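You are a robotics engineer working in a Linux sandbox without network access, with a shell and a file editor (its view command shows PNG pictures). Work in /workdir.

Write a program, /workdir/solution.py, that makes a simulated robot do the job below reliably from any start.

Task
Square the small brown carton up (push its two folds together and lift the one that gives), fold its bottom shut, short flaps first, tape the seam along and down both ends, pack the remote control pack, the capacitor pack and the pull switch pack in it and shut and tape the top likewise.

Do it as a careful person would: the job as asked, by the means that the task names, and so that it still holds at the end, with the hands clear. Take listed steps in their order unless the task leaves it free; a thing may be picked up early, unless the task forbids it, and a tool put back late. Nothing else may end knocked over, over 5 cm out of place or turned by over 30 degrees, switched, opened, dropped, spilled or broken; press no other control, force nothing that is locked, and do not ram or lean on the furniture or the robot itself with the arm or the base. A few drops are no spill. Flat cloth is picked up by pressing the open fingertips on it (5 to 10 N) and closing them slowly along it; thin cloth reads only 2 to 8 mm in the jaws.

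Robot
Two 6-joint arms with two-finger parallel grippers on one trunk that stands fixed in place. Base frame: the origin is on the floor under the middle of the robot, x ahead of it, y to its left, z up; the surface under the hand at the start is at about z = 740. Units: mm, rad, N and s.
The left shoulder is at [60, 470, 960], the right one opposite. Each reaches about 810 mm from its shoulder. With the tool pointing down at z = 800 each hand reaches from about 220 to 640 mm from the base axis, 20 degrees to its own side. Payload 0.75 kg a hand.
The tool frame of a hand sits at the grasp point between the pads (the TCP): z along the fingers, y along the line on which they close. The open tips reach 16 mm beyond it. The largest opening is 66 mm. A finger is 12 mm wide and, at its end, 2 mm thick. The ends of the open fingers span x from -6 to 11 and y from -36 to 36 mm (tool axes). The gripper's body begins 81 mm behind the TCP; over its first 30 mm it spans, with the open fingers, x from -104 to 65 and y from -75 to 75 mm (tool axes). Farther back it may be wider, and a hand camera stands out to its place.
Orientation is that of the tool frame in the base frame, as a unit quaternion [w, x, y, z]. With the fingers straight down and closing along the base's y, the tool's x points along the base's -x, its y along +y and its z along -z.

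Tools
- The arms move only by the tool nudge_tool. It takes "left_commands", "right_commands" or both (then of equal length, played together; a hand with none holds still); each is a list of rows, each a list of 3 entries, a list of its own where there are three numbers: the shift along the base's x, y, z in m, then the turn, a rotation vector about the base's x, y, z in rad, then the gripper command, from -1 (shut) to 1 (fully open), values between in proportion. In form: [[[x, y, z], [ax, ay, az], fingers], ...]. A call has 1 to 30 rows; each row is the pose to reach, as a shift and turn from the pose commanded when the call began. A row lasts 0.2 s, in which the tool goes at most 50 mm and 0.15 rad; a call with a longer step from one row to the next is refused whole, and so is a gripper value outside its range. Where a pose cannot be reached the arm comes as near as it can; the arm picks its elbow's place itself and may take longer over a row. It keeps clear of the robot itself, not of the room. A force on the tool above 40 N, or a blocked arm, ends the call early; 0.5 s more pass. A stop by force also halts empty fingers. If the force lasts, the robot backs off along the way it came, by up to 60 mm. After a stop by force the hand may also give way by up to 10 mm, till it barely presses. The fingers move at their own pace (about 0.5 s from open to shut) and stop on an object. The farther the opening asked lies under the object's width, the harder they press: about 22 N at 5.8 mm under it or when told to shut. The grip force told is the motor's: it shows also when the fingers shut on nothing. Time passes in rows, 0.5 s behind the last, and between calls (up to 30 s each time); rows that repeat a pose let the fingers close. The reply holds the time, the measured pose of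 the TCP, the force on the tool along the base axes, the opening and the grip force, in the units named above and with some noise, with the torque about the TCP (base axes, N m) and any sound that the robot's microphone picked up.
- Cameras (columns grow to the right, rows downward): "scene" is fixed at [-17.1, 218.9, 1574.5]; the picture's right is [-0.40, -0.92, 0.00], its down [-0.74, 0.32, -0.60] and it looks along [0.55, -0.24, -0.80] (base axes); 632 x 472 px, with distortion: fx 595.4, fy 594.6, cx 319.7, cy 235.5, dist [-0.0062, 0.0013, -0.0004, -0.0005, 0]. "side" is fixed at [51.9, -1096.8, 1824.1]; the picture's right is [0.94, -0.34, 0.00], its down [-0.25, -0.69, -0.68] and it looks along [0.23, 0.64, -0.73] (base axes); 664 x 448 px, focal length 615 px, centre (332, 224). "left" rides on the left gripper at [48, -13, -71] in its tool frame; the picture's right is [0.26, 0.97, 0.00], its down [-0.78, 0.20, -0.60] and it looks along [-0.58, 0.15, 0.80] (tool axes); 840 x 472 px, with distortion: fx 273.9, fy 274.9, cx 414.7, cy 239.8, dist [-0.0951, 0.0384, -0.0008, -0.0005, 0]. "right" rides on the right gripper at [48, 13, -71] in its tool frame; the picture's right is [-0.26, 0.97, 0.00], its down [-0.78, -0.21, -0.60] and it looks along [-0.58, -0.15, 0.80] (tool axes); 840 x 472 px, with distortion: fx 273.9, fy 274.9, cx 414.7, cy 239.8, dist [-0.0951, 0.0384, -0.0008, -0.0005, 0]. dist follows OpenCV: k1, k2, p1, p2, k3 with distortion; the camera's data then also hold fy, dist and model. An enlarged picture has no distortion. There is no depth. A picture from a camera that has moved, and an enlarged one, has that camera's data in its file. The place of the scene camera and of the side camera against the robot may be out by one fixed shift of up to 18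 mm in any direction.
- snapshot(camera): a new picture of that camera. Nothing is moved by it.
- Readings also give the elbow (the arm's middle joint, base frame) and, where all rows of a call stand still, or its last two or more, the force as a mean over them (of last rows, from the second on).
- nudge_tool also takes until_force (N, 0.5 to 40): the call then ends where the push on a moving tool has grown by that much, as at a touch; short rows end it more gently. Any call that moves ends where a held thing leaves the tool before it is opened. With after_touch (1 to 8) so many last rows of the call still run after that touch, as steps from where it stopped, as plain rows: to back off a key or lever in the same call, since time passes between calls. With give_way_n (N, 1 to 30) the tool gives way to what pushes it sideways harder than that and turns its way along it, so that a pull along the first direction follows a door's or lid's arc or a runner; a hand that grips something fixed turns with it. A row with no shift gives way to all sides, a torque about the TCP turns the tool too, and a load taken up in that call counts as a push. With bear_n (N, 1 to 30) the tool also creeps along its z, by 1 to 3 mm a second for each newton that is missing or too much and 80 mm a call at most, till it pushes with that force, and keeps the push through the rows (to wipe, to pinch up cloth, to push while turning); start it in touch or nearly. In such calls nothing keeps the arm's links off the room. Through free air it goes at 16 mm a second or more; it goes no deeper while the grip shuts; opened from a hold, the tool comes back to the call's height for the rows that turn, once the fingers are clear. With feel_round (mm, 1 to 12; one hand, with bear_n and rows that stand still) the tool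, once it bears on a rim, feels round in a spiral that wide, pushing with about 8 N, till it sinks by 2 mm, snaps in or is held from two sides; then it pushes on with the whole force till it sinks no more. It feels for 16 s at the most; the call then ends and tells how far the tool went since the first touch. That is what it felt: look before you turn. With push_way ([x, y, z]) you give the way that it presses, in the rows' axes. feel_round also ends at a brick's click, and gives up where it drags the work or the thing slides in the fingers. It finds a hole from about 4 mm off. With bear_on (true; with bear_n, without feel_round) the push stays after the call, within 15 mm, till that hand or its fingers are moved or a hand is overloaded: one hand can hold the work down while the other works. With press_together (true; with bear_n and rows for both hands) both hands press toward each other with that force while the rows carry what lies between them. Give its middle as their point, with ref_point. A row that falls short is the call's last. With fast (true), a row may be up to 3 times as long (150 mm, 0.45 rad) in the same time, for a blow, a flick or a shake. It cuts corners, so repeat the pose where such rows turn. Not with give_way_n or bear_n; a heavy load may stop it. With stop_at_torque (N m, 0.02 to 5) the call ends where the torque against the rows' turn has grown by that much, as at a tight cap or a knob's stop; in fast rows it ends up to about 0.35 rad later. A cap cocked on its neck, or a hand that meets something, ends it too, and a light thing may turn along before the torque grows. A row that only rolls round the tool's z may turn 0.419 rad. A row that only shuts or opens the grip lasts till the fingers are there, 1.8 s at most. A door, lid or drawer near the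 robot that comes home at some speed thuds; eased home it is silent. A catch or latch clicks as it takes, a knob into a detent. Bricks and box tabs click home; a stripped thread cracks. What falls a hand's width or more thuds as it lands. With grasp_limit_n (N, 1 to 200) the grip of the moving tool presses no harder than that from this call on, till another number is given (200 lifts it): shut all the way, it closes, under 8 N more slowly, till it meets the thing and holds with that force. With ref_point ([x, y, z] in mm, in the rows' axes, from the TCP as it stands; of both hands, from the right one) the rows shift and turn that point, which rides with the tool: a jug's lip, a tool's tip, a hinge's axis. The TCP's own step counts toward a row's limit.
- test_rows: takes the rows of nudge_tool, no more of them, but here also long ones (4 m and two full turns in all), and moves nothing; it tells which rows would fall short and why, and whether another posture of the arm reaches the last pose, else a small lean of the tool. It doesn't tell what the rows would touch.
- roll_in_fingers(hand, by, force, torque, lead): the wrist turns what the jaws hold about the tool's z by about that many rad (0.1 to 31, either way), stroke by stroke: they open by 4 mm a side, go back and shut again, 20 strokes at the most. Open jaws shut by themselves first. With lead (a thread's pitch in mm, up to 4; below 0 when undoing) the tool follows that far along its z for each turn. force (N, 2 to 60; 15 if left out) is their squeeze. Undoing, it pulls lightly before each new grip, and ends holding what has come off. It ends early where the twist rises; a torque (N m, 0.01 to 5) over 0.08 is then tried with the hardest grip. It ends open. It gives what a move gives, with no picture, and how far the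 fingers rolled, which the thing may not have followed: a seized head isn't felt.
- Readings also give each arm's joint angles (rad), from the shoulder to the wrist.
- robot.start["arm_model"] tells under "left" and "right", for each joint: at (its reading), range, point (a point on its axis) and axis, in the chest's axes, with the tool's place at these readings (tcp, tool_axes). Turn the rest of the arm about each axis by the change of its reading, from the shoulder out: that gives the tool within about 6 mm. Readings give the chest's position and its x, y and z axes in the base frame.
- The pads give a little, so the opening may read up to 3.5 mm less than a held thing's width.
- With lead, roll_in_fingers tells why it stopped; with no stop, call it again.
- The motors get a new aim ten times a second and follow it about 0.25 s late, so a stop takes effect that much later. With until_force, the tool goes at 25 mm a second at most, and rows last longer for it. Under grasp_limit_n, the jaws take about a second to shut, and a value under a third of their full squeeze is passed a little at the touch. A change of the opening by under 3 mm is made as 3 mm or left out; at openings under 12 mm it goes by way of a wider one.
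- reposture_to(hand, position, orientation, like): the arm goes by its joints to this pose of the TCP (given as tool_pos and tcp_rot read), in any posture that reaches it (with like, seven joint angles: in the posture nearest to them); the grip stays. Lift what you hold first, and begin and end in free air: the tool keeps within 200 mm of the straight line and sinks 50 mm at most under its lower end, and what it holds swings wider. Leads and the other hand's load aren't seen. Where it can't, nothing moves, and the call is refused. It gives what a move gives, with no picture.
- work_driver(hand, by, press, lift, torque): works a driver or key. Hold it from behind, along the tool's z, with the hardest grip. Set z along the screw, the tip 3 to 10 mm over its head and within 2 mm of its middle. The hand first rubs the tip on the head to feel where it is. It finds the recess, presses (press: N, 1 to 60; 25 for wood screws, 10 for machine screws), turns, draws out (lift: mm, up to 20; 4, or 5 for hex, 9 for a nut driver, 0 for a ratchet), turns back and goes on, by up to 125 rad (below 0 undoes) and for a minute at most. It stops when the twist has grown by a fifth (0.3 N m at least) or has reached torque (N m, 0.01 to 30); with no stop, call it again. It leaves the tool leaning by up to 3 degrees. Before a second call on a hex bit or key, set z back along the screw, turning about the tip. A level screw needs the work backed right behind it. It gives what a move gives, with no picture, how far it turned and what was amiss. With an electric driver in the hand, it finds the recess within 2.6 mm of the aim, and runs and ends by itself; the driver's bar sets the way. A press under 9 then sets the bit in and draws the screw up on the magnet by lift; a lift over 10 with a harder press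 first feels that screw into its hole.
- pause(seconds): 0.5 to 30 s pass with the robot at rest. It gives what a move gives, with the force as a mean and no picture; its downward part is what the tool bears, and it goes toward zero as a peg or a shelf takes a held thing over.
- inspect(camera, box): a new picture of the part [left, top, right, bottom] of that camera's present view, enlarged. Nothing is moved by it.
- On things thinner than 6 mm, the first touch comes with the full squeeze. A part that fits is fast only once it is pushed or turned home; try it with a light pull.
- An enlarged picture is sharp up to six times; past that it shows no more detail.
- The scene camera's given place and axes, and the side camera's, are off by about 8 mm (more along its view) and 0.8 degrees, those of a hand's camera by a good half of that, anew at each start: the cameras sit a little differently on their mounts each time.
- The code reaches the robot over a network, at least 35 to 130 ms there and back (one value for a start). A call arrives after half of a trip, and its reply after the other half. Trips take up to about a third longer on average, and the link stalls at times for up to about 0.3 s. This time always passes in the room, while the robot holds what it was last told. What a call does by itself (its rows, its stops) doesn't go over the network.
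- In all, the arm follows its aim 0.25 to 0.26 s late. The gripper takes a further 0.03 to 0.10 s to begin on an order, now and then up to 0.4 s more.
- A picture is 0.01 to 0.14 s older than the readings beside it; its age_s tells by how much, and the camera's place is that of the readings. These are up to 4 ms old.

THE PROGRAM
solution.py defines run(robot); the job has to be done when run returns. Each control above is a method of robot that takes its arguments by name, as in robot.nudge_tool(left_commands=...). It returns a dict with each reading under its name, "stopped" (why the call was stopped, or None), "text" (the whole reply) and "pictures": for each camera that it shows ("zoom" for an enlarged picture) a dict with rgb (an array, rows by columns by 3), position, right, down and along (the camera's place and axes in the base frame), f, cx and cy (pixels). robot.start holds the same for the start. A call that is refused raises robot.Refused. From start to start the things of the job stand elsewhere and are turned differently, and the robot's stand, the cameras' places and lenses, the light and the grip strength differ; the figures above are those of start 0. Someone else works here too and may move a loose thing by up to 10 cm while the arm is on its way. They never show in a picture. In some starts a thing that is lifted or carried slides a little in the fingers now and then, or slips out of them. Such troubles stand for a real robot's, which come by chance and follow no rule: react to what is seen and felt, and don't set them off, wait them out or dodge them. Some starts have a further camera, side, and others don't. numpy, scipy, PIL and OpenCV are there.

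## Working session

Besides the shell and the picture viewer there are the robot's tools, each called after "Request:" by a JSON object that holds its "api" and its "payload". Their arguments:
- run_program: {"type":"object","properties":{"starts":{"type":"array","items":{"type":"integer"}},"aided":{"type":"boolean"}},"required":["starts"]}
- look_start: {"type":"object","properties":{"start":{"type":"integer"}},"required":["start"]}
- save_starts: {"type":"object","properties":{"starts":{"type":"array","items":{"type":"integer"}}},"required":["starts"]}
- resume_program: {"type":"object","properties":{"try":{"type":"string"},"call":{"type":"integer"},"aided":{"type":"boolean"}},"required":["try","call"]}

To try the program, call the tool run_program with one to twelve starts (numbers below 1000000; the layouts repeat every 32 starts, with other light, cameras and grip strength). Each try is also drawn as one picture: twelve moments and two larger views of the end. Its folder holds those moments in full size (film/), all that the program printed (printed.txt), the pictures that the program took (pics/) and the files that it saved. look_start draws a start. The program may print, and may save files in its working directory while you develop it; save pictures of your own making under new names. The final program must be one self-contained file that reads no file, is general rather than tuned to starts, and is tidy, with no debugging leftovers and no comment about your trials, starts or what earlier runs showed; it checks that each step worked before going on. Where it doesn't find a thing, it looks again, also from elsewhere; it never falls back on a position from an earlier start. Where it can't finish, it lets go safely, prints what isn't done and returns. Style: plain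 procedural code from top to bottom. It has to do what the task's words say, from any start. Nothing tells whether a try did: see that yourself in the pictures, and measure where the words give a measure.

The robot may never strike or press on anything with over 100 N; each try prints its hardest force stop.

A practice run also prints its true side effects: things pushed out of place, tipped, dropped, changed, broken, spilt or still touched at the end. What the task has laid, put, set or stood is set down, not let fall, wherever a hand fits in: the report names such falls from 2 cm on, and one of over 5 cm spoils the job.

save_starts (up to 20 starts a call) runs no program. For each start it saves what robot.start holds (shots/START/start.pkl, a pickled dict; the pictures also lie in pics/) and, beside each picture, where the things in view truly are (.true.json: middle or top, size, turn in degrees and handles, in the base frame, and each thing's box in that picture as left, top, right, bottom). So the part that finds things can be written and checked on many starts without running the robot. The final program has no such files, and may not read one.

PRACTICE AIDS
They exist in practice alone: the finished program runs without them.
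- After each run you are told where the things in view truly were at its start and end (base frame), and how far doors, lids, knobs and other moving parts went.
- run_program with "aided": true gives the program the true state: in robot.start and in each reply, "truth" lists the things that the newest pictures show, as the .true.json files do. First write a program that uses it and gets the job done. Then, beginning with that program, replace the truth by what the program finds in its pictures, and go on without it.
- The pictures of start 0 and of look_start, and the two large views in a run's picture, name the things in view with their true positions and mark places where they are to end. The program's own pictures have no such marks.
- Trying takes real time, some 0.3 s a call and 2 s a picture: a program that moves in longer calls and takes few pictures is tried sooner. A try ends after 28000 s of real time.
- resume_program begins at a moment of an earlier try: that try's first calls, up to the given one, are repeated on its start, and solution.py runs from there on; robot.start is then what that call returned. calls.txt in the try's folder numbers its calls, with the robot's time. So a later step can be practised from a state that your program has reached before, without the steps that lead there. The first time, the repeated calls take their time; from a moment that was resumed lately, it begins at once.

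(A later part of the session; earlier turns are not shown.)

Request:
{"api": "run_program", "payload": {"starts": [115,96,101,114,98,119]}}

```text
start 115: the program ran to its end; ended at 886 s after 469 calls; force stops 0; side effects: none; picture: runs/094_start115/film.png
truly, at the start (base frame, mm): small brown carton middle [432.0, 70.0, 742.0], turned -120.0 degrees; remote control pack middle [653.0, -92.0, 755.0], turned -109.0 degrees; small brown carton inside top [393.0, 92.0, 818.0], turned -120.0 degrees; capacitor pack middle [623.0, -253.0, 759.0], turned -83.0 degrees; pull switch pack middle [515.0, -290.0, 757.0], turned -105.0 degrees; small brown carton right top flap middle [414.0, -133.0, 744.0], turned to -0.0 degrees (shut 90.0, open 0.0); small brown carton back top flap middle [435.0, -104.0, 751.0], turned to 0.0 degrees (shut 90.0, open 0.0); small brown carton back wall middle [358.0, -60.0, 751.0], turned to 178.0 degrees (shut 90.0, open 0.0); small brown carton left bottom flap middle [376.0, 142.0, 748.0], turned to 0.0 degrees (shut 90.0, open 0.0); small brown carton front bottom flap middle [355.0, 114.0, 742.0], turned to 0.0 degrees (shut 90.0, open 0.0); small brown carton back bottom flap middle [281.0, -17.0, 751.0], turned to 0.0 degrees (shut 90.0, open 0.0); small brown carton left wall middle [449.0, 100.0, 748.0], turned to 2.0 degrees (shut 90.0, open 0.0); small brown carton left top flap middle [523.0, 58.0, 748.0], turned to 0.0 degrees (shut 90.0, open 0.0); small brown carton front top flap middle [509.0, 26.0, 742.0], turned to 0.0 degrees (shut 90.0, open 0.0); red tape gun middle [452.0, 322.0, 769.0], turned -5.0 degrees
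truly, at the end (base frame, mm): small brown carton middle [396.0, -57.0, 792.0], turned -139.0 degrees; remote control pack middle [384.0, -9.0, 762.0], turned -138.0 degrees; small brown carton inside top [345.0, 1.0, 748.0], turned -139.0 degrees; capacitor pack middle [367.0, 64.0, 766.0], turned -135.0 degrees; pull switch pack middle [294.0, 7.0, 764.0], turned -137.0 degrees; red tape gun middle [458.0, 322.0, 769.0], turned -5.0 degrees; small brown carton left top flap middle [400.0, 48.0, 839.0], turned to 90.0 degrees (shut 90.0, open 0.0); small brown carton right top flap middle [288.0, -48.0, 839.0], turned to 90.0 degrees (shut 90.0, open 0.0); small brown carton back top flap middle [318.0, 29.0, 843.0], turned to 90.3 degrees (shut 90.0, open 0.0); small brown carton left wall middle [428.0, 74.0, 792.0], turned to 89.1 degrees (shut 90.0, open 0.0); small brown carton back wall middle [293.0, 57.0, 792.0], turned to 90.9 degrees (shut 90.0, open 0.0); small brown carton front top flap middle [370.0, -28.0, 843.0], turned to 90.3 degrees (shut 90.0, open 0.0); small brown carton right wall middle [260.0, -73.0, 792.0], turned to 89.1 degrees (shut 90.0, open 0.0); small brown carton left bottom flap middle [400.0, 48.0, 745.0], turned to 89.7 degrees (shut 90.0, open 0.0); small brown carton back bottom flap middle [318.0, 29.0, 742.0], turned to 90.0 degrees (shut 90.0, open 0.0); small brown carton front bottom flap middle [370.0, -28.0, 742.0], turned to 90.0 degrees (shut 90.0, open 0.0)
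truly, parts that move: small brown carton right top flap turns from 90 (shut) to 0 (open) degrees: -0 at the start, -5.7 to 138.7 on the way, 90 at the end; small brown carton back top flap turns from 90 (shut) to 0 (open) degrees: 0 at the start, -128.8 to 90.4 on the way, 90.3 at the end; small brown carton back wall turns from 90 (shut) to 0 (open) degrees: 178 at the start, 45 to 178 on the way, 90.9 at the end; small brown carton left bottom flap turns from 90 (shut) to 0 (open) degrees: 0 at the start, -1.1 to 140.8 on the way, 89.7 at the end; small brown carton front bottom flap turns from 90 (shut) to 0 (open) degrees: 0 at the start, 0 to 90.4 on the way, 90 at the end; small brown carton back bottom flap turns from 90 (shut) to 0 (open) degrees: 0 at the start, 0 to 90.4 on the way, 90 at the end; small brown carton left wall turns from 90 (shut) to 0 (open) degrees: 2 at the start, 2 to 135 on the way, 89.1 at the end; small brown carton left top flap turns from 90 (shut) to 0 (open) degrees: 0 at the start, -4.4 to 134.4 on the way, 90 at the end

start 96: the program ran to its end; ended at 897 s after 482 calls; force stops 0; side effects: none; picture: runs/094_start96/film.png
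truly, at the start (base frame, mm): small brown carton middle [415.0, 64.0, 742.0], turned -75.0 degrees; remote control pack middle [645.0, -129.0, 755.0], turned -82.0 degrees; small brown carton inside top [372.0, 52.0, 818.0], turned -75.0 degrees; capacitor pack middle [635.0, -303.0, 759.0], turned -115.0 degrees; pull switch pack middle [533.0, -262.0, 757.0], turned -92.0 degrees; small brown carton left bottom flap middle [324.0, 76.0, 748.0], turned to 0.0 degrees (shut 90.0, open 0.0); small brown carton left wall middle [406.0, 98.0, 748.0], turned to 2.0 degrees (shut 90.0, open 0.0); small brown carton front bottom flap middle [329.0, 41.0, 742.0], turned to 0.0 degrees (shut 90.0, open 0.0); small brown carton back bottom flap middle [368.0, -104.0, 751.0], turned to 0.0 degrees (shut 90.0, open 0.0); small brown carton left top flap middle [488.0, 119.0, 748.0], turned to 0.0 degrees (shut 90.0, open 0.0); small brown carton right bottom flap middle [380.0, -137.0, 744.0], turned to -0.0 degrees (shut 90.0, open 0.0); small brown carton front top flap middle [500.0, 87.0, 742.0], turned to 0.0 degrees (shut 90.0, open 0.0); small brown carton back wall middle [453.0, -81.0, 751.0], turned to 178.0 degrees (shut 90.0, open 0.0); small brown carton right wall middle [463.0, -115.0, 744.0], turned to 2.0 degrees (shut 90.0, open 0.0); red tape gun middle [422.0, 311.0, 769.0], turned 9.0 degrees; small brown carton back top flap middle [539.0, -58.0, 751.0], turned to 0.0 degrees (shut 90.0, open 0.0)
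truly, at the end (base frame, mm): small brown carton middle [400.0, -56.0, 792.0], turned -139.0 degrees; remote control pack middle [389.0, -7.0, 762.0], turned -140.0 degrees; small brown carton inside top [349.0, 2.0, 748.0], turned -139.0 degrees; capacitor pack middle [370.0, 64.0, 766.0], turned -136.0 degrees; pull switch pack middle [298.0, 8.0, 764.0], turned -139.0 degrees; red tape gun middle [418.0, 310.0, 769.0], turned 9.0 degrees; small brown carton right top flap middle [293.0, -46.0, 839.0], turned to 90.0 degrees (shut 90.0, open 0.0); small brown carton left top flap middle [405.0, 50.0, 839.0], turned to 90.0 degrees (shut 90.0, open 0.0); small brown carton back top flap middle [323.0, 30.0, 843.0], turned to 90.3 degrees (shut 90.0, open 0.0); small brown carton front top flap middle [375.0, -27.0, 843.0], turned to 90.3 degrees (shut 90.0, open 0.0); small brown carton right wall middle [264.0, -71.0, 792.0], turned to 89.2 degrees (shut 90.0, open 0.0); small brown carton back wall middle [298.0, 59.0, 792.0], turned to 90.8 degrees (shut 90.0, open 0.0); small brown carton left wall middle [433.0, 75.0, 792.0], turned to 89.2 degrees (shut 90.0, open 0.0); small brown carton left bottom flap middle [405.0, 50.0, 745.0], turned to 89.7 degrees (shut 90.0, open 0.0); small brown carton right bottom flap middle [293.0, -46.0, 745.0], turned to 89.7 degrees (shut 90.0, open 0.0); small brown carton back bottom flap middle [323.0, 30.0, 742.0], turned to 90.0 degrees (shut 90.0, open 0.0)
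truly, parts that move: small brown carton left bottom flap turns from 90 (shut) to 0 (open) degrees: 0 at the start, 0 to 140.7 on the way, 89.7 at the end; small brown carton left wall turns from 90 (shut) to 0 (open) degrees: 2 at the start, 2 to 135 on the way, 89.2 at the end; small brown carton front bottom flap turns from 90 (shut) to 0 (open) degrees: 0 at the start, 0 to 90.4 on the way, 90 at the end; small brown carton back bottom flap turns from 90 (shut) to 0 (open) degrees: 0 at the start, 0 to 90.4 on the way, 90 at the end; small brown carton left top flap turns from 90 (shut) to 0 (open) degrees: 0 at the start, -2.2 to 134.4 on the way, 90 at the end; small brown carton right bottom flap turns from 90 (shut) to 0 (open) degrees: -0 at the start, -4.1 to 140.5 on the way, 89.7 at the end; small brown carton front top flap turns from 90 (shut) to 0 (open) degrees: 0 at the start, -132.2 to 90.4 on the way, 90.3 at the end; small brown carton back wall turns from 90 (shut) to 0 (open) degrees: 178 at the start, 45 to 178 on the way, 90.8 at the end
While trying to pack the pull switch pack: the fingers missed the pull switch pack

start 101: the program ran to its end; ended at 210 s after 117 calls; force stops 0; side effects: none; picture: runs/094_start101/film.png
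truly, at the start (base frame, mm): small brown carton middle [325.0, 88.0, 742.0], turned -89.0 degrees; remote control pack middle [506.0, -50.0, 755.0], turned -89.0 degrees; small brown carton inside top [281.0, 87.0, 818.0], turned -89.0 degrees; capacitor pack middle [541.0, -272.0, 759.0], turned -97.0 degrees; pull switch pack middle [444.0, -271.0, 757.0], turned -91.0 degrees; small brown carton left wall middle [325.0, 123.0, 748.0], turned to 2.0 degrees (shut 90.0, open 0.0); small brown carton left bottom flap middle [240.0, 122.0, 748.0], turned to 0.0 degrees (shut 90.0, open 0.0); small brown carton left top flap middle [410.0, 124.0, 748.0], turned to 0.0 degrees (shut 90.0, open 0.0); small brown carton front bottom flap middle [236.0, 86.0, 742.0], turned to 0.0 degrees (shut 90.0, open 0.0); small brown carton front top flap middle [414.0, 89.0, 742.0], turned to 0.0 degrees (shut 90.0, open 0.0); red tape gun middle [336.0, 307.0, 769.0], turned 7.0 degrees; small brown carton right top flap middle [412.0, -96.0, 744.0], turned to -0.0 degrees (shut 90.0, open 0.0); small brown carton back wall middle [327.0, -62.0, 751.0], turned to 178.0 degrees (shut 90.0, open 0.0); small brown carton right wall middle [328.0, -98.0, 744.0], turned to 2.0 degrees (shut 90.0, open 0.0); small brown carton back top flap middle [416.0, -61.0, 751.0], turned to 0.0 degrees (shut 90.0, open 0.0); small brown carton back bottom flap middle [238.0, -63.0, 751.0], turned to 0.0 degrees (shut 90.0, open 0.0)
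truly, at the end (base frame, mm): small brown carton middle [263.0, -114.0, 863.0], turned -95.0 degrees; remote control pack middle [506.0, -50.0, 755.0], turned -89.0 degrees; small brown carton inside top [328.0, -120.0, 924.0], turned -95.0 degrees; capacitor pack middle [541.0, -272.0, 759.0], turned -97.0 degrees; pull switch pack middle [446.0, -273.0, 757.0], turned -92.0 degrees; small brown carton right bottom flap middle [309.0, -228.0, 963.0], turned to -0.0 degrees (shut 90.0, open 0.0); small brown carton right wall middle [328.0, -230.0, 881.0], turned to 91.7 degrees (shut 90.0, open 0.0); small brown carton back bottom flap middle [393.0, -121.0, 984.0], turned to 0.0 degrees (shut 90.0, open 0.0); small brown carton front bottom flap middle [243.0, -112.0, 950.0], turned to 0.0 degrees (shut 90.0, open 0.0); small brown carton back wall middle [413.0, -123.0, 898.0], turned to 88.3 degrees (shut 90.0, open 0.0); small brown carton right top flap middle [346.0, -231.0, 798.0], turned to 0.1 degrees (shut 90.0, open 0.0); red tape gun middle [336.0, 307.0, 769.0], turned 7.0 degrees; small brown carton back top flap middle [432.0, -124.0, 811.0], turned to 0.3 degrees (shut 90.0, open 0.0); small brown carton left bottom flap middle [329.0, -5.0, 963.0], turned to 0.0 degrees (shut 90.0, open 0.0); small brown carton front top flap middle [283.0, -116.0, 777.0], turned to 0.8 degrees (shut 90.0, open 0.0); small brown carton left wall middle [348.0, -7.0, 881.0], turned to 91.7 degrees (shut 90.0, open 0.0)
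truly, parts that move: small brown carton left wall turns from 90 (shut) to 0 (open) degrees: 2 at the start, 2 to 135 on the way, 91.7 at the end; small brown carton left bottom flap turns from 90 (shut) to 0 (open) degrees: 0 at the start, 0 to 0 on the way, 0 at the end; small brown carton left top flap turns from 90 (shut) to 0 (open) degrees: 0 at the start, 0 to 0 on the way, 0 at the end; small brown carton front bottom flap turns from 90 (shut) to 0 (open) degrees: 0 at the start, 0 to 0 on the way, 0 at the end; small brown carton front top flap turns from 90 (shut) to 0 (open) degrees: 0 at the start, 0 to 0.8 on the way, 0.8 at the end; small brown carton right top flap turns from 90 (shut) to 0 (open) degrees: -0 at the start, -0 to 0.1 on the way, 0.1 at the end; small brown carton back wall turns from 90 (shut) to 0 (open) degrees: 178 at the start, 45 to 178 on the way, 88.3 at the end; small brown carton right wall turns from 90 (shut) to 0 (open) degrees: 2 at the start, 2 to 135 on the way, 91.7 at the end
Stopped: the carton is not to be made out. Not done: stand it on end, shut and tape its bottom, turn it over, pack the three packs, shut and tape its top.

start 114: the program ran to its end; ended at 1056 s after 541 calls; force stops 0; side effects: none; picture: runs/094_start114/film.png
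truly, at the start (base frame, mm): small brown carton middle [389.0, 55.0, 742.0], turned -90.0 degrees; remote control pack middle [618.0, -110.0, 755.0], turned -73.0 degrees; small brown carton inside top [344.0, 55.0, 818.0], turned -90.0 degrees; capacitor pack middle [628.0, -284.0, 759.0], turned -92.0 degrees; pull switch pack middle [560.0, -266.0, 757.0], turned -87.0 degrees; small brown carton left bottom flap middle [304.0, 90.0, 748.0], turned to 0.0 degrees (shut 90.0, open 0.0); small brown carton left wall middle [389.0, 90.0, 748.0], turned to 2.0 degrees (shut 90.0, open 0.0); small brown carton front bottom flap middle [300.0, 55.0, 742.0], turned to 0.0 degrees (shut 90.0, open 0.0); small brown carton right wall middle [389.0, -131.0, 744.0], turned to 2.0 degrees (shut 90.0, open 0.0); small brown carton left top flap middle [474.0, 90.0, 748.0], turned to 0.0 degrees (shut 90.0, open 0.0); small brown carton back wall middle [389.0, -95.0, 751.0], turned to 178.0 degrees (shut 90.0, open 0.0); small brown carton front top flap middle [478.0, 54.0, 742.0], turned to 0.0 degrees (shut 90.0, open 0.0); small brown carton back bottom flap middle [300.0, -95.0, 751.0], turned to 0.0 degrees (shut 90.0, open 0.0); small brown carton right top flap middle [474.0, -131.0, 744.0], turned to -0.0 degrees (shut 90.0, open 0.0); small brown carton back top flap middle [478.0, -95.0, 751.0], turned to 0.0 degrees (shut 90.0, open 0.0); red tape gun middle [442.0, 330.0, 769.0], turned 22.0 degrees
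truly, at the end (base frame, mm): small brown carton middle [407.0, -57.0, 792.0], turned -139.0 degrees; remote control pack middle [402.0, -12.0, 762.0], turned -138.0 degrees; small brown carton inside top [357.0, 1.0, 748.0], turned -139.0 degrees; capacitor pack middle [384.0, 65.0, 766.0], turned -136.0 degrees; pull switch pack middle [307.0, 7.0, 764.0], turned -140.0 degrees; red tape gun middle [442.0, 329.0, 769.0], turned 22.0 degrees; small brown carton right top flap middle [300.0, -47.0, 839.0], turned to 90.0 degrees (shut 90.0, open 0.0); small brown carton left top flap middle [412.0, 48.0, 839.0], turned to 90.0 degrees (shut 90.0, open 0.0); small brown carton back top flap middle [330.0, 29.0, 843.0], turned to 90.3 degrees (shut 90.0, open 0.0); small brown carton front top flap middle [382.0, -28.0, 843.0], turned to 90.3 degrees (shut 90.0, open 0.0); small brown carton right wall middle [271.0, -73.0, 792.0], turned to 89.0 degrees (shut 90.0, open 0.0); small brown carton back wall middle [305.0, 58.0, 792.0], turned to 91.0 degrees (shut 90.0, open 0.0); small brown carton left wall middle [441.0, 74.0, 792.0], turned to 89.0 degrees (shut 90.0, open 0.0); small brown carton left bottom flap middle [412.0, 48.0, 745.0], turned to 89.7 degrees (shut 90.0, open 0.0); small brown carton back bottom flap middle [330.0, 29.0, 742.0], turned to 90.0 degrees (shut 90.0, open 0.0); small brown carton front bottom flap middle [382.0, -28.0, 742.0], turned to 90.0 degrees (shut 90.0, open 0.0)
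truly, parts that move: small brown carton left bottom flap turns from 90 (shut) to 0 (open) degrees: 0 at the start, 0 to 141.7 on the way, 89.7 at the end; small brown carton left wall turns from 90 (shut) to 0 (open) degrees: 2 at the start, 2 to 135 on the way, 89 at the end; small brown carton front bottom flap turns from 90 (shut) to 0 (open) degrees: 0 at the start, -1.3 to 90.4 on the way, 90 at the end; small brown carton right wall turns from 90 (shut) to 0 (open) degrees: 2 at the start, 2 to 135 on the way, 89 at the end; small brown carton left top flap turns from 90 (shut) to 0 (open) degrees: 0 at the start, -3.5 to 134.3 on the way, 90 at the end; small brown carton back wall turns from 90 (shut) to 0 (open) degrees: 178 at the start, 45 to 178 on the way, 91 at the end; small brown carton front top flap turns from 90 (shut) to 0 (open) degrees: 0 at the start, -136.3 to 90.4 on the way, 90.3 at the end; small brown carton back bottom flap turns from 90 (shut) to 0 (open) degrees: 0 at the start, -1.5 to 90.4 on the way, 90 at the end
While trying to pack the capacitor pack: the fingers missed the capacitor pack

start 98: the program ran to its end; ended at 1058 s after 598 calls; force stops 0; side effects: none; picture: runs/094_start98/film.png
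truly, at the start (base frame, mm): small brown carton middle [393.0, 29.0, 742.0], turned -92.0 degrees; remote control pack middle [560.0, -170.0, 755.0], turned -112.0 degrees; small brown carton inside top [349.0, 31.0, 818.0], turned -92.0 degrees; capacitor pack middle [584.0, -300.0, 759.0], turned -99.0 degrees; pull switch pack middle [496.0, -300.0, 757.0], turned -83.0 degrees; small brown carton left bottom flap middle [310.0, 68.0, 748.0], turned to 0.0 degrees (shut 90.0, open 0.0); small brown carton left wall middle [395.0, 64.0, 748.0], turned to 2.0 degrees (shut 90.0, open 0.0); small brown carton front bottom flap middle [304.0, 33.0, 742.0], turned to 0.0 degrees (shut 90.0, open 0.0); small brown carton left top flap middle [480.0, 61.0, 748.0], turned to 0.0 degrees (shut 90.0, open 0.0); small brown carton right top flap middle [470.0, -159.0, 744.0], turned to -0.0 degrees (shut 90.0, open 0.0); small brown carton right wall middle [385.0, -156.0, 744.0], turned to 2.0 degrees (shut 90.0, open 0.0); small brown carton front top flap middle [482.0, 26.0, 742.0], turned to 0.0 degrees (shut 90.0, open 0.0); small brown carton back top flap middle [475.0, -124.0, 751.0], turned to 0.0 degrees (shut 90.0, open 0.0); red tape gun middle [404.0, 278.0, 769.0], turned 25.0 degrees; small brown carton back wall middle [387.0, -120.0, 751.0], turned to 178.0 degrees (shut 90.0, open 0.0); small brown carton right bottom flap middle [300.0, -152.0, 744.0], turned to -0.0 degrees (shut 90.0, open 0.0)
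truly, at the end (base frame, mm): small brown carton middle [407.0, -54.0, 792.0], turned -137.0 degrees; remote control pack middle [394.0, -8.0, 762.0], turned -137.0 degrees; small brown carton inside top [355.0, 2.0, 748.0], turned -137.0 degrees; capacitor pack middle [372.0, 62.0, 766.0], turned -136.0 degrees; pull switch pack middle [305.0, 7.0, 764.0], turned -140.0 degrees; red tape gun middle [320.0, 242.0, 827.0], turned 88.0 degrees; small brown carton back top flap middle [317.0, 40.0, 873.0], turned to 39.0 degrees (shut 90.0, open 0.0); small brown carton front top flap middle [392.0, -38.0, 874.0], turned to 35.9 degrees (shut 90.0, open 0.0); small brown carton right top flap middle [300.0, -48.0, 841.0], turned to 86.7 degrees (shut 90.0, open 0.0); small brown carton left top flap middle [408.0, 51.0, 842.0], turned to 86.4 degrees (shut 90.0, open 0.0); small brown carton right wall middle [272.0, -74.0, 792.0], turned to 89.2 degrees (shut 90.0, open 0.0); small brown carton left wall middle [436.0, 77.0, 792.0], turned to 89.2 degrees (shut 90.0, open 0.0); small brown carton back wall middle [301.0, 57.0, 792.0], turned to 90.8 degrees (shut 90.0, open 0.0); small brown carton left bottom flap middle [408.0, 51.0, 745.0], turned to 89.7 degrees (shut 90.0, open 0.0); small brown carton back bottom flap middle [327.0, 29.0, 742.0], turned to 90.0 degrees (shut 90.0, open 0.0); small brown carton front bottom flap middle [381.0, -26.0, 742.0], turned to 90.0 degrees (shut 90.0, open 0.0)
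truly, parts that move: small brown carton left bottom flap turns from 90 (shut) to 0 (open) degrees: 0 at the start, -0.2 to 140.9 on the way, 89.7 at the end; small brown carton left wall turns from 90 (shut) to 0 (open) degrees: 2 at the start, 2 to 135 on the way, 89.2 at the end; small brown carton front bottom flap turns from 90 (shut) to 0 (open) degrees: 0 at the start, 0 to 90.5 on the way, 90 at the end; small brown carton left top flap turns from 90 (shut) to 0 (open) degrees: 0 at the start, -1.9 to 134.5 on the way, 86.4 at the end; small brown carton right top flap turns from 90 (shut) to 0 (open) degrees: -0 at the start, -4.3 to 138.8 on the way, 86.7 at the end; small brown carton right wall turns from 90 (shut) to 0 (open) degrees: 2 at the start, 2 to 135 on the way, 89.2 at the end; small brown carton front top flap turns from 90 (shut) to 0 (open) degrees: 0 at the start, -136.2 to 90.4 on the way, 35.9 at the end; small brown carton back top flap turns from 90 (shut) to 0 (open) degrees: 0 at the start, -128.1 to 90.5 on the way, 39 at the end
While trying to tape the seam: an arm was stopped: stopped in row 6 (left hand): the held thing left the tool; the commanded pose is now the measured one
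While trying to tape the seam: the tape gun is not to be seen
While trying to tape the seam: the tape gun is not to be seen
While trying to tape the seam: the tape gun is not to be seen
While trying to tape the seam: the tape gun is not to be seen
While trying to tape the seam: the tape gun is not to be seen
Stopped: could not tape the seam. Not done: shut and tape its top.

start 119: the program ran to its end; ended at 1011 s after 527 calls; force stops 0; side effects: none; picture: runs/094_start119/film.png
truly, at the start (base frame, mm): small brown carton middle [420.0, 36.0, 742.0], turned -103.0 degrees; remote control pack middle [575.0, -154.0, 755.0], turned -91.0 degrees; small brown carton inside top [377.0, 46.0, 818.0], turned -103.0 degrees; capacitor pack middle [573.0, -318.0, 759.0], turned -89.0 degrees; pull switch pack middle [469.0, -361.0, 757.0], turned -107.0 degrees; small brown carton left bottom flap middle [346.0, 90.0, 748.0], turned to 0.0 degrees (shut 90.0, open 0.0); small brown carton front bottom flap middle [334.0, 56.0, 742.0], turned to 0.0 degrees (shut 90.0, open 0.0); small brown carton left wall middle [429.0, 70.0, 748.0], turned to 2.0 degrees (shut 90.0, open 0.0); red tape gun middle [435.0, 244.0, 769.0], turned -2.0 degrees; small brown carton left top flap middle [511.0, 50.0, 748.0], turned to 0.0 degrees (shut 90.0, open 0.0); small brown carton back bottom flap middle [299.0, -89.0, 751.0], turned to 0.0 degrees (shut 90.0, open 0.0); small brown carton front top flap middle [507.0, 15.0, 742.0], turned to 0.0 degrees (shut 90.0, open 0.0); small brown carton back wall middle [386.0, -110.0, 751.0], turned to 178.0 degrees (shut 90.0, open 0.0); small brown carton right bottom flap middle [295.0, -125.0, 744.0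], turned to -0.0 degrees (shut 90.0, open 0.0); small brown carton right wall middle [378.0, -144.0, 744.0], turned to 2.0 degrees (shut 90.0, open 0.0); small brown carton right top flap middle [460.0, -164.0, 744.0], turned to -0.0 degrees (shut 90.0, open 0.0)
truly, at the end (base frame, mm): small brown carton middle [391.0, -55.0, 792.0], turned -142.0 degrees; remote control pack middle [381.0, -7.0, 762.0], turned -144.0 degrees; small brown carton inside top [344.0, 6.0, 748.0], turned -142.0 degrees; capacitor pack middle [370.0, 68.0, 766.0], turned -139.0 degrees; pull switch pack middle [295.0, 15.0, 764.0], turned -142.0 degrees; red tape gun middle [446.0, 236.0, 769.0], turned -3.0 degrees; small brown carton left top flap middle [401.0, 50.0, 839.0], turned to 90.0 degrees (shut 90.0, open 0.0); small brown carton right top flap middle [284.0, -40.0, 839.0], turned to 90.0 degrees (shut 90.0, open 0.0); small brown carton back top flap middle [318.0, 35.0, 843.0], turned to 90.3 degrees (shut 90.0, open 0.0); small brown carton front top flap middle [367.0, -25.0, 843.0], turned to 90.3 degrees (shut 90.0, open 0.0); small brown carton back wall middle [295.0, 65.0, 792.0], turned to 90.9 degrees (shut 90.0, open 0.0); small brown carton right wall middle [254.0, -63.0, 792.0], turned to 89.1 degrees (shut 90.0, open 0.0); small brown carton left wall middle [431.0, 74.0, 792.0], turned to 89.1 degrees (shut 90.0, open 0.0); small brown carton left bottom flap middle [401.0, 50.0, 745.0], turned to 89.7 degrees (shut 90.0, open 0.0); small brown carton right bottom flap middle [284.0, -40.0, 745.0], turned to 89.7 degrees (shut 90.0, open 0.0); small brown carton back bottom flap middle [318.0, 35.0, 742.0], turned to 90.0 degrees (shut 90.0, open 0.0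)
truly, parts that move: small brown carton left bottom flap turns from 90 (shut) to 0 (open) degrees: 0 at the start, 0 to 140.8 on the way, 89.7 at the end; small brown carton front bottom flap turns from 90 (shut) to 0 (open) degrees: 0 at the start, 0 to 90.5 on the way, 90 at the end; small brown carton left wall turns from 90 (shut) to 0 (open) degrees: 2 at the start, 2 to 135 on the way, 89.1 at the end; small brown carton left top flap turns from 90 (shut) to 0 (open) degrees: 0 at the start, -8.9 to 134.3 on the way, 90 at the end; small brown carton back bottom flap turns from 90 (shut) to 0 (open) degrees: 0 at the start, 0 to 90.5 on the way, 90 at the end; small brown carton front top flap turns from 90 (shut) to 0 (open) degrees: 0 at the start, -134.5 to 90.3 on the way, 90.3 at the end; small brown carton back wall turns from 90 (shut) to 0 (open) degrees: 178 at the start, 45 to 178 on the way, 90.9 at the end; small brown carton right bottom flap turns from 90 (shut) to 0 (open) degrees: -0 at the start, -4.7 to 141 on the way, 89.7 at the end
While trying to pack the remote control pack: an arm was stopped: stopped in row 5 (right hand): the held thing left the tool; the commanded pose is now the measured one
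While trying to tape the seam: an arm was stopped: stopped in row 14 (left hand): the held thing left the tool; the commanded pose is now the measured one
```

```bash
cd /workdir; ls runs/094_start101 runs/094_start101/film runs/094_start101/pics | head -80; tail -30 runs/094_start101/calls.txt | cut -c1-200
```

```text
runs/094_start101:
calls.txt
film
film.png
pics
printed.txt
solution.py

runs/094_start101/film:
00_0s.png
01_12s.png
02_33s.png
03_47s.png
04_73s.png
05_84s.png
06_100s.png
07_113s.png
08_140s.png
09_158s.png
10_190s.png
11_210s.png

runs/094_start101/pics:
000_left.json
000_left.png
000_right.json
000_right.png
000_scene.json
000_scene.png
000_side.json
000_side.png
007_left.json
007_left.png
009_left.json
009_left.png
012_left.json
012_left.png
014_left.json
014_left.png
016_left.json
016_left.png
019_left.json
019_left.png
022_left.json
022_left.png
024_left.json
024_left.png
028_right.json
028_right.png
030_right.json
030_right.png
032_right.json
032_right.png
035_right.json
035_right.png
037_right.json
037_right.png
040_right.json
040_right.png
043_right.json
043_right.png
045_right.json
045_right.png
049_right.json
049_right.png
051_right.json
051_right.png
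068_left.json
068_left.png
071_right.json
071_right.png
097_left.json
097_left.png
100_right.json
100_right.png
117_left.json
117_left.png
121_right.json
121_right.png
123_left.json
88 163.0 s nudge_tool
89 167.1 s nudge_tool
90 169.1 s nudge_tool
91 170.6 s nudge_tool
92 171.6 s nudge_tool
93 175.5 s reposture_to
94 175.6 s snapshot
95 176.6 s nudge_tool
96 180.5 s reposture_to
97 180.6 s snapshot
98 183.4 s reposture_to
99 183.5 s snapshot
100 185.1 s reposture_to
101 185.2 s snapshot
102 189.7 s reposture_to
103 189.7 s snapshot
104 191.8 s reposture_to
105 191.9 s snapshot
106 196.2 s reposture_to
107 196.3 s snapshot
108 198.1 s reposture_to
109 198.2 s snapshot
110 201.8 s reposture_to
111 202.6 s reposture_to
112 203.6 s nudge_tool
113 204.9 s nudge_tool
114 205.9 s nudge_tool
115 207.5 s nudge_tool
116 208.7 s reposture_to
117 210.1 s reposture_to
```

View /workdir/runs/094_start101/film.png

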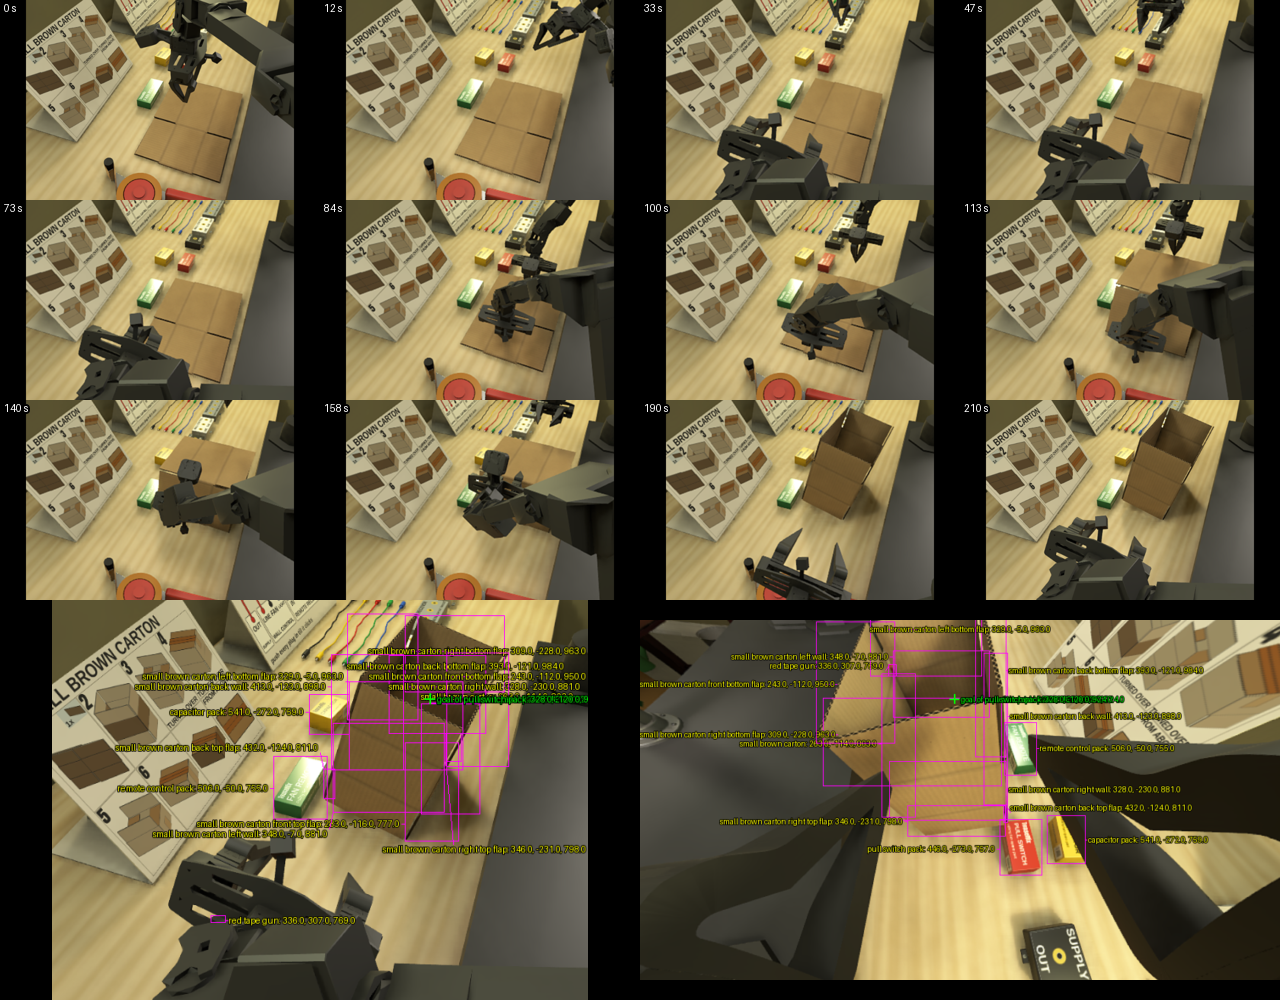

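View /workdir/runs/094_start98/film.png

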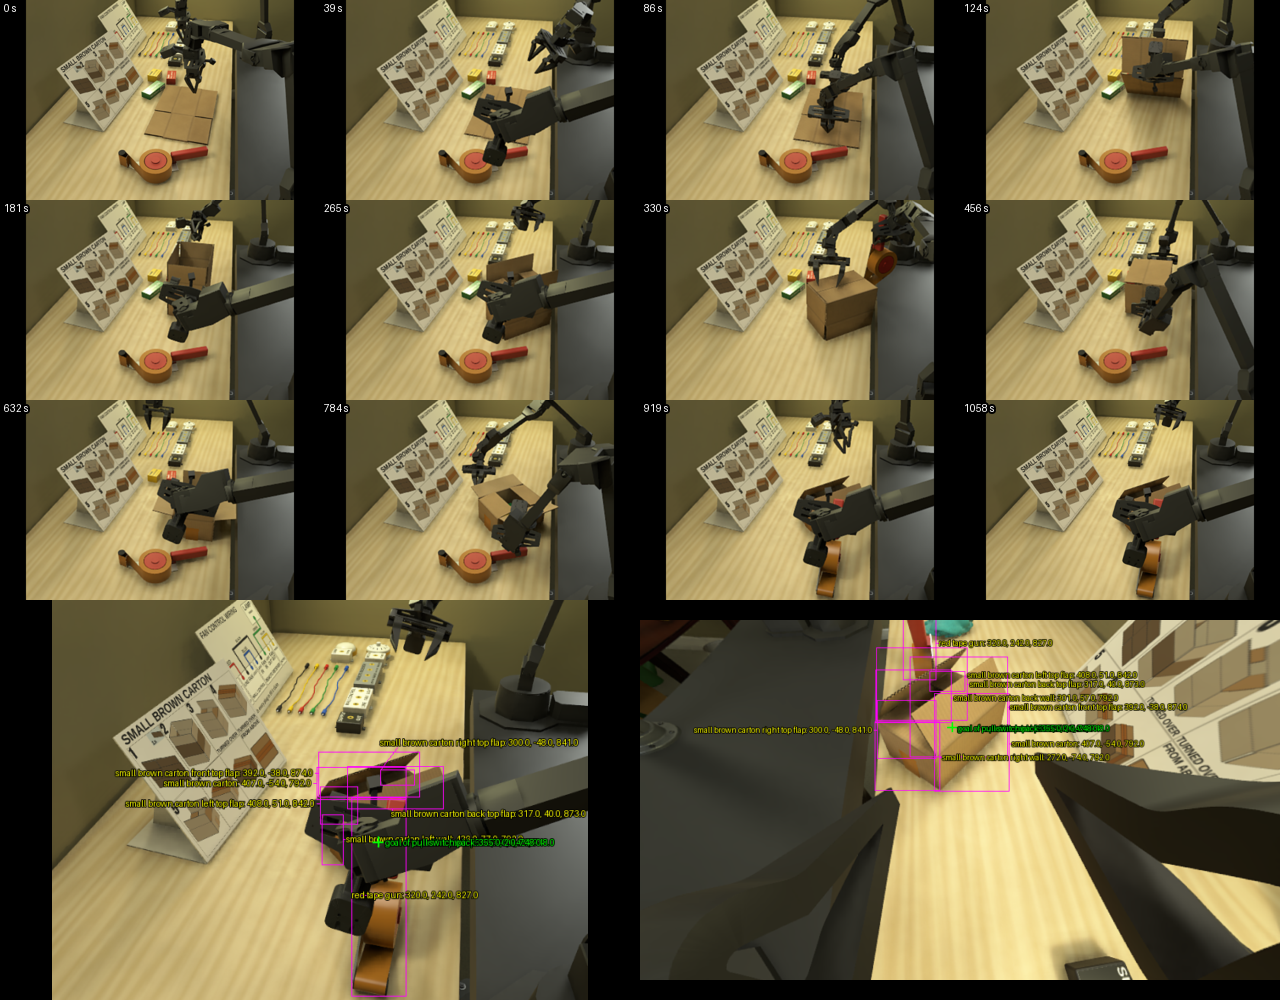

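```bash
cd /workdir && ls runs/094_start98/pics | grep png | tail -60 | tr '\n' ' '; cat runs/094_start98/printed.txt | head -3; grep -c . runs/094_start98/calls.txt; awk '$2>800 && $2<860' runs/094_start98/calls.txt | tr '\n' ';'; cat tools/mont.py
```

```text
451_left.png 454_right.png 469_left.png 471_left.png 473_left.png 475_left.png 479_left.png 486_left.png 499_left.png 501_right.png 503_left.png 505_left.png 507_left.png 509_left.png 513_right.png 515_right.png 517_right.png 519_right.png 528_left.png 530_right.png 532_left.png 534_left.png 536_left.png 538_left.png 541_right.png 543_right.png 546_right.png 548_right.png 557_left.png 559_right.png 561_left.png 563_left.png 565_left.png 567_left.png 570_right.png 572_right.png 574_right.png 576_right.png 586_left.png 588_right.png 590_left.png 592_left.png 594_left.png 596_left.png 599_right.png 601_right.png 603_right.png 605_right.png 614_left.png 616_right.png 618_left.png 620_left.png 622_left.png 625_left.png 628_right.png 630_right.png 632_right.png 634_right.png 643_left.png 645_right.png While trying to tape the seam: an arm was stopped: stopped in row 6 (left hand): the held thing left the tool; the commanded pose is now the measured one
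While trying to tape the seam: the tape gun is not to be seen
While trying to tape the seam: the tape gun is not to be seen
598
416 802.1 s nudge_tool;417 803.8 s nudge_tool;418 806.5 s reposture_to;419 806.6 s snapshot;420 808.2 s reposture_to;421 808.3 s snapshot;422 811.4 s reposture_to;423 811.5 s snapshot;424 813.2 s reposture_to;425 813.3 s snapshot;426 815.0 s nudge_tool;427 818.3 s reposture_to;428 819.6 s nudge_tool;429 819.7 s snapshot;430 821.5 s nudge_tool;431 824.4 s nudge_tool;432 827.4 s nudge_tool;433 828.9 s nudge_tool;434 830.5 s nudge_tool;435 830.6 s snapshot;436 836.8 s nudge_tool;437 839.2 s nudge_tool;438 840.1 s reposture_to;439 840.9 s reposture_to;440 841.7 s reposture_to;441 842.5 s reposture_to;442 843.6 s nudge_tool;443 845.2 s nudge_tool;444 846.2 s nudge_tool;445 849.9 s nudge_tool;446 850.9 s nudge_tool;447 853.4 s reposture_to;448 853.5 s snapshot;449 855.6 s reposture_to;450 855.7 s snapshot;451 858.9 s reposture_to;452 859.0 s snapshot;import sys, cv2, numpy as np
out=sys.argv[1]; cols=int(sys.argv[2]); w=int(sys.argv[3]); fs=sys.argv[4:]
ims=[]
for f in fs:
    im=cv2.imread(f); h=int(im.shape[0]*w/im.shape[1]); im=cv2.resize(im,(w,h),interpolation=cv2.INTER_AREA if w<im.shape[1] else cv2.INTER_CUBIC)
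    cv2.putText(im,f.split('/')[-1][:-4],(4,16),0,0.5,(0,255,255),1); ims.append(im)
H=max(i.shape[0] for i in ims)
ims=[np.vstack([i,np.zeros((H-i.shape[0],w,3),np.uint8)]) for i in ims]
while len(ims)%cols: ims.append(np.zeros_like(ims[0]))
cv2.imwrite(out,np.vstack([np.hstack(ims[i:i+cols]) for i in range(0,len(ims),cols)]))
```

```bash
cd /workdir && P=runs/094_start98/pics; python3 tools/mont.py view/a.png 2 800 $P/499_left.png $P/501_right.png $P/503_left.png $P/505_left.png $P/507_left.png $P/509_left.png; P=runs/094_start101/pics; python3 tools/mont.py view/b.png 2 800 $P/068_left.png $P/071_right.png $P/097_left.png $P/100_right.png $P/117_left.png $P/121_right.png
```

```text
(no output)
```

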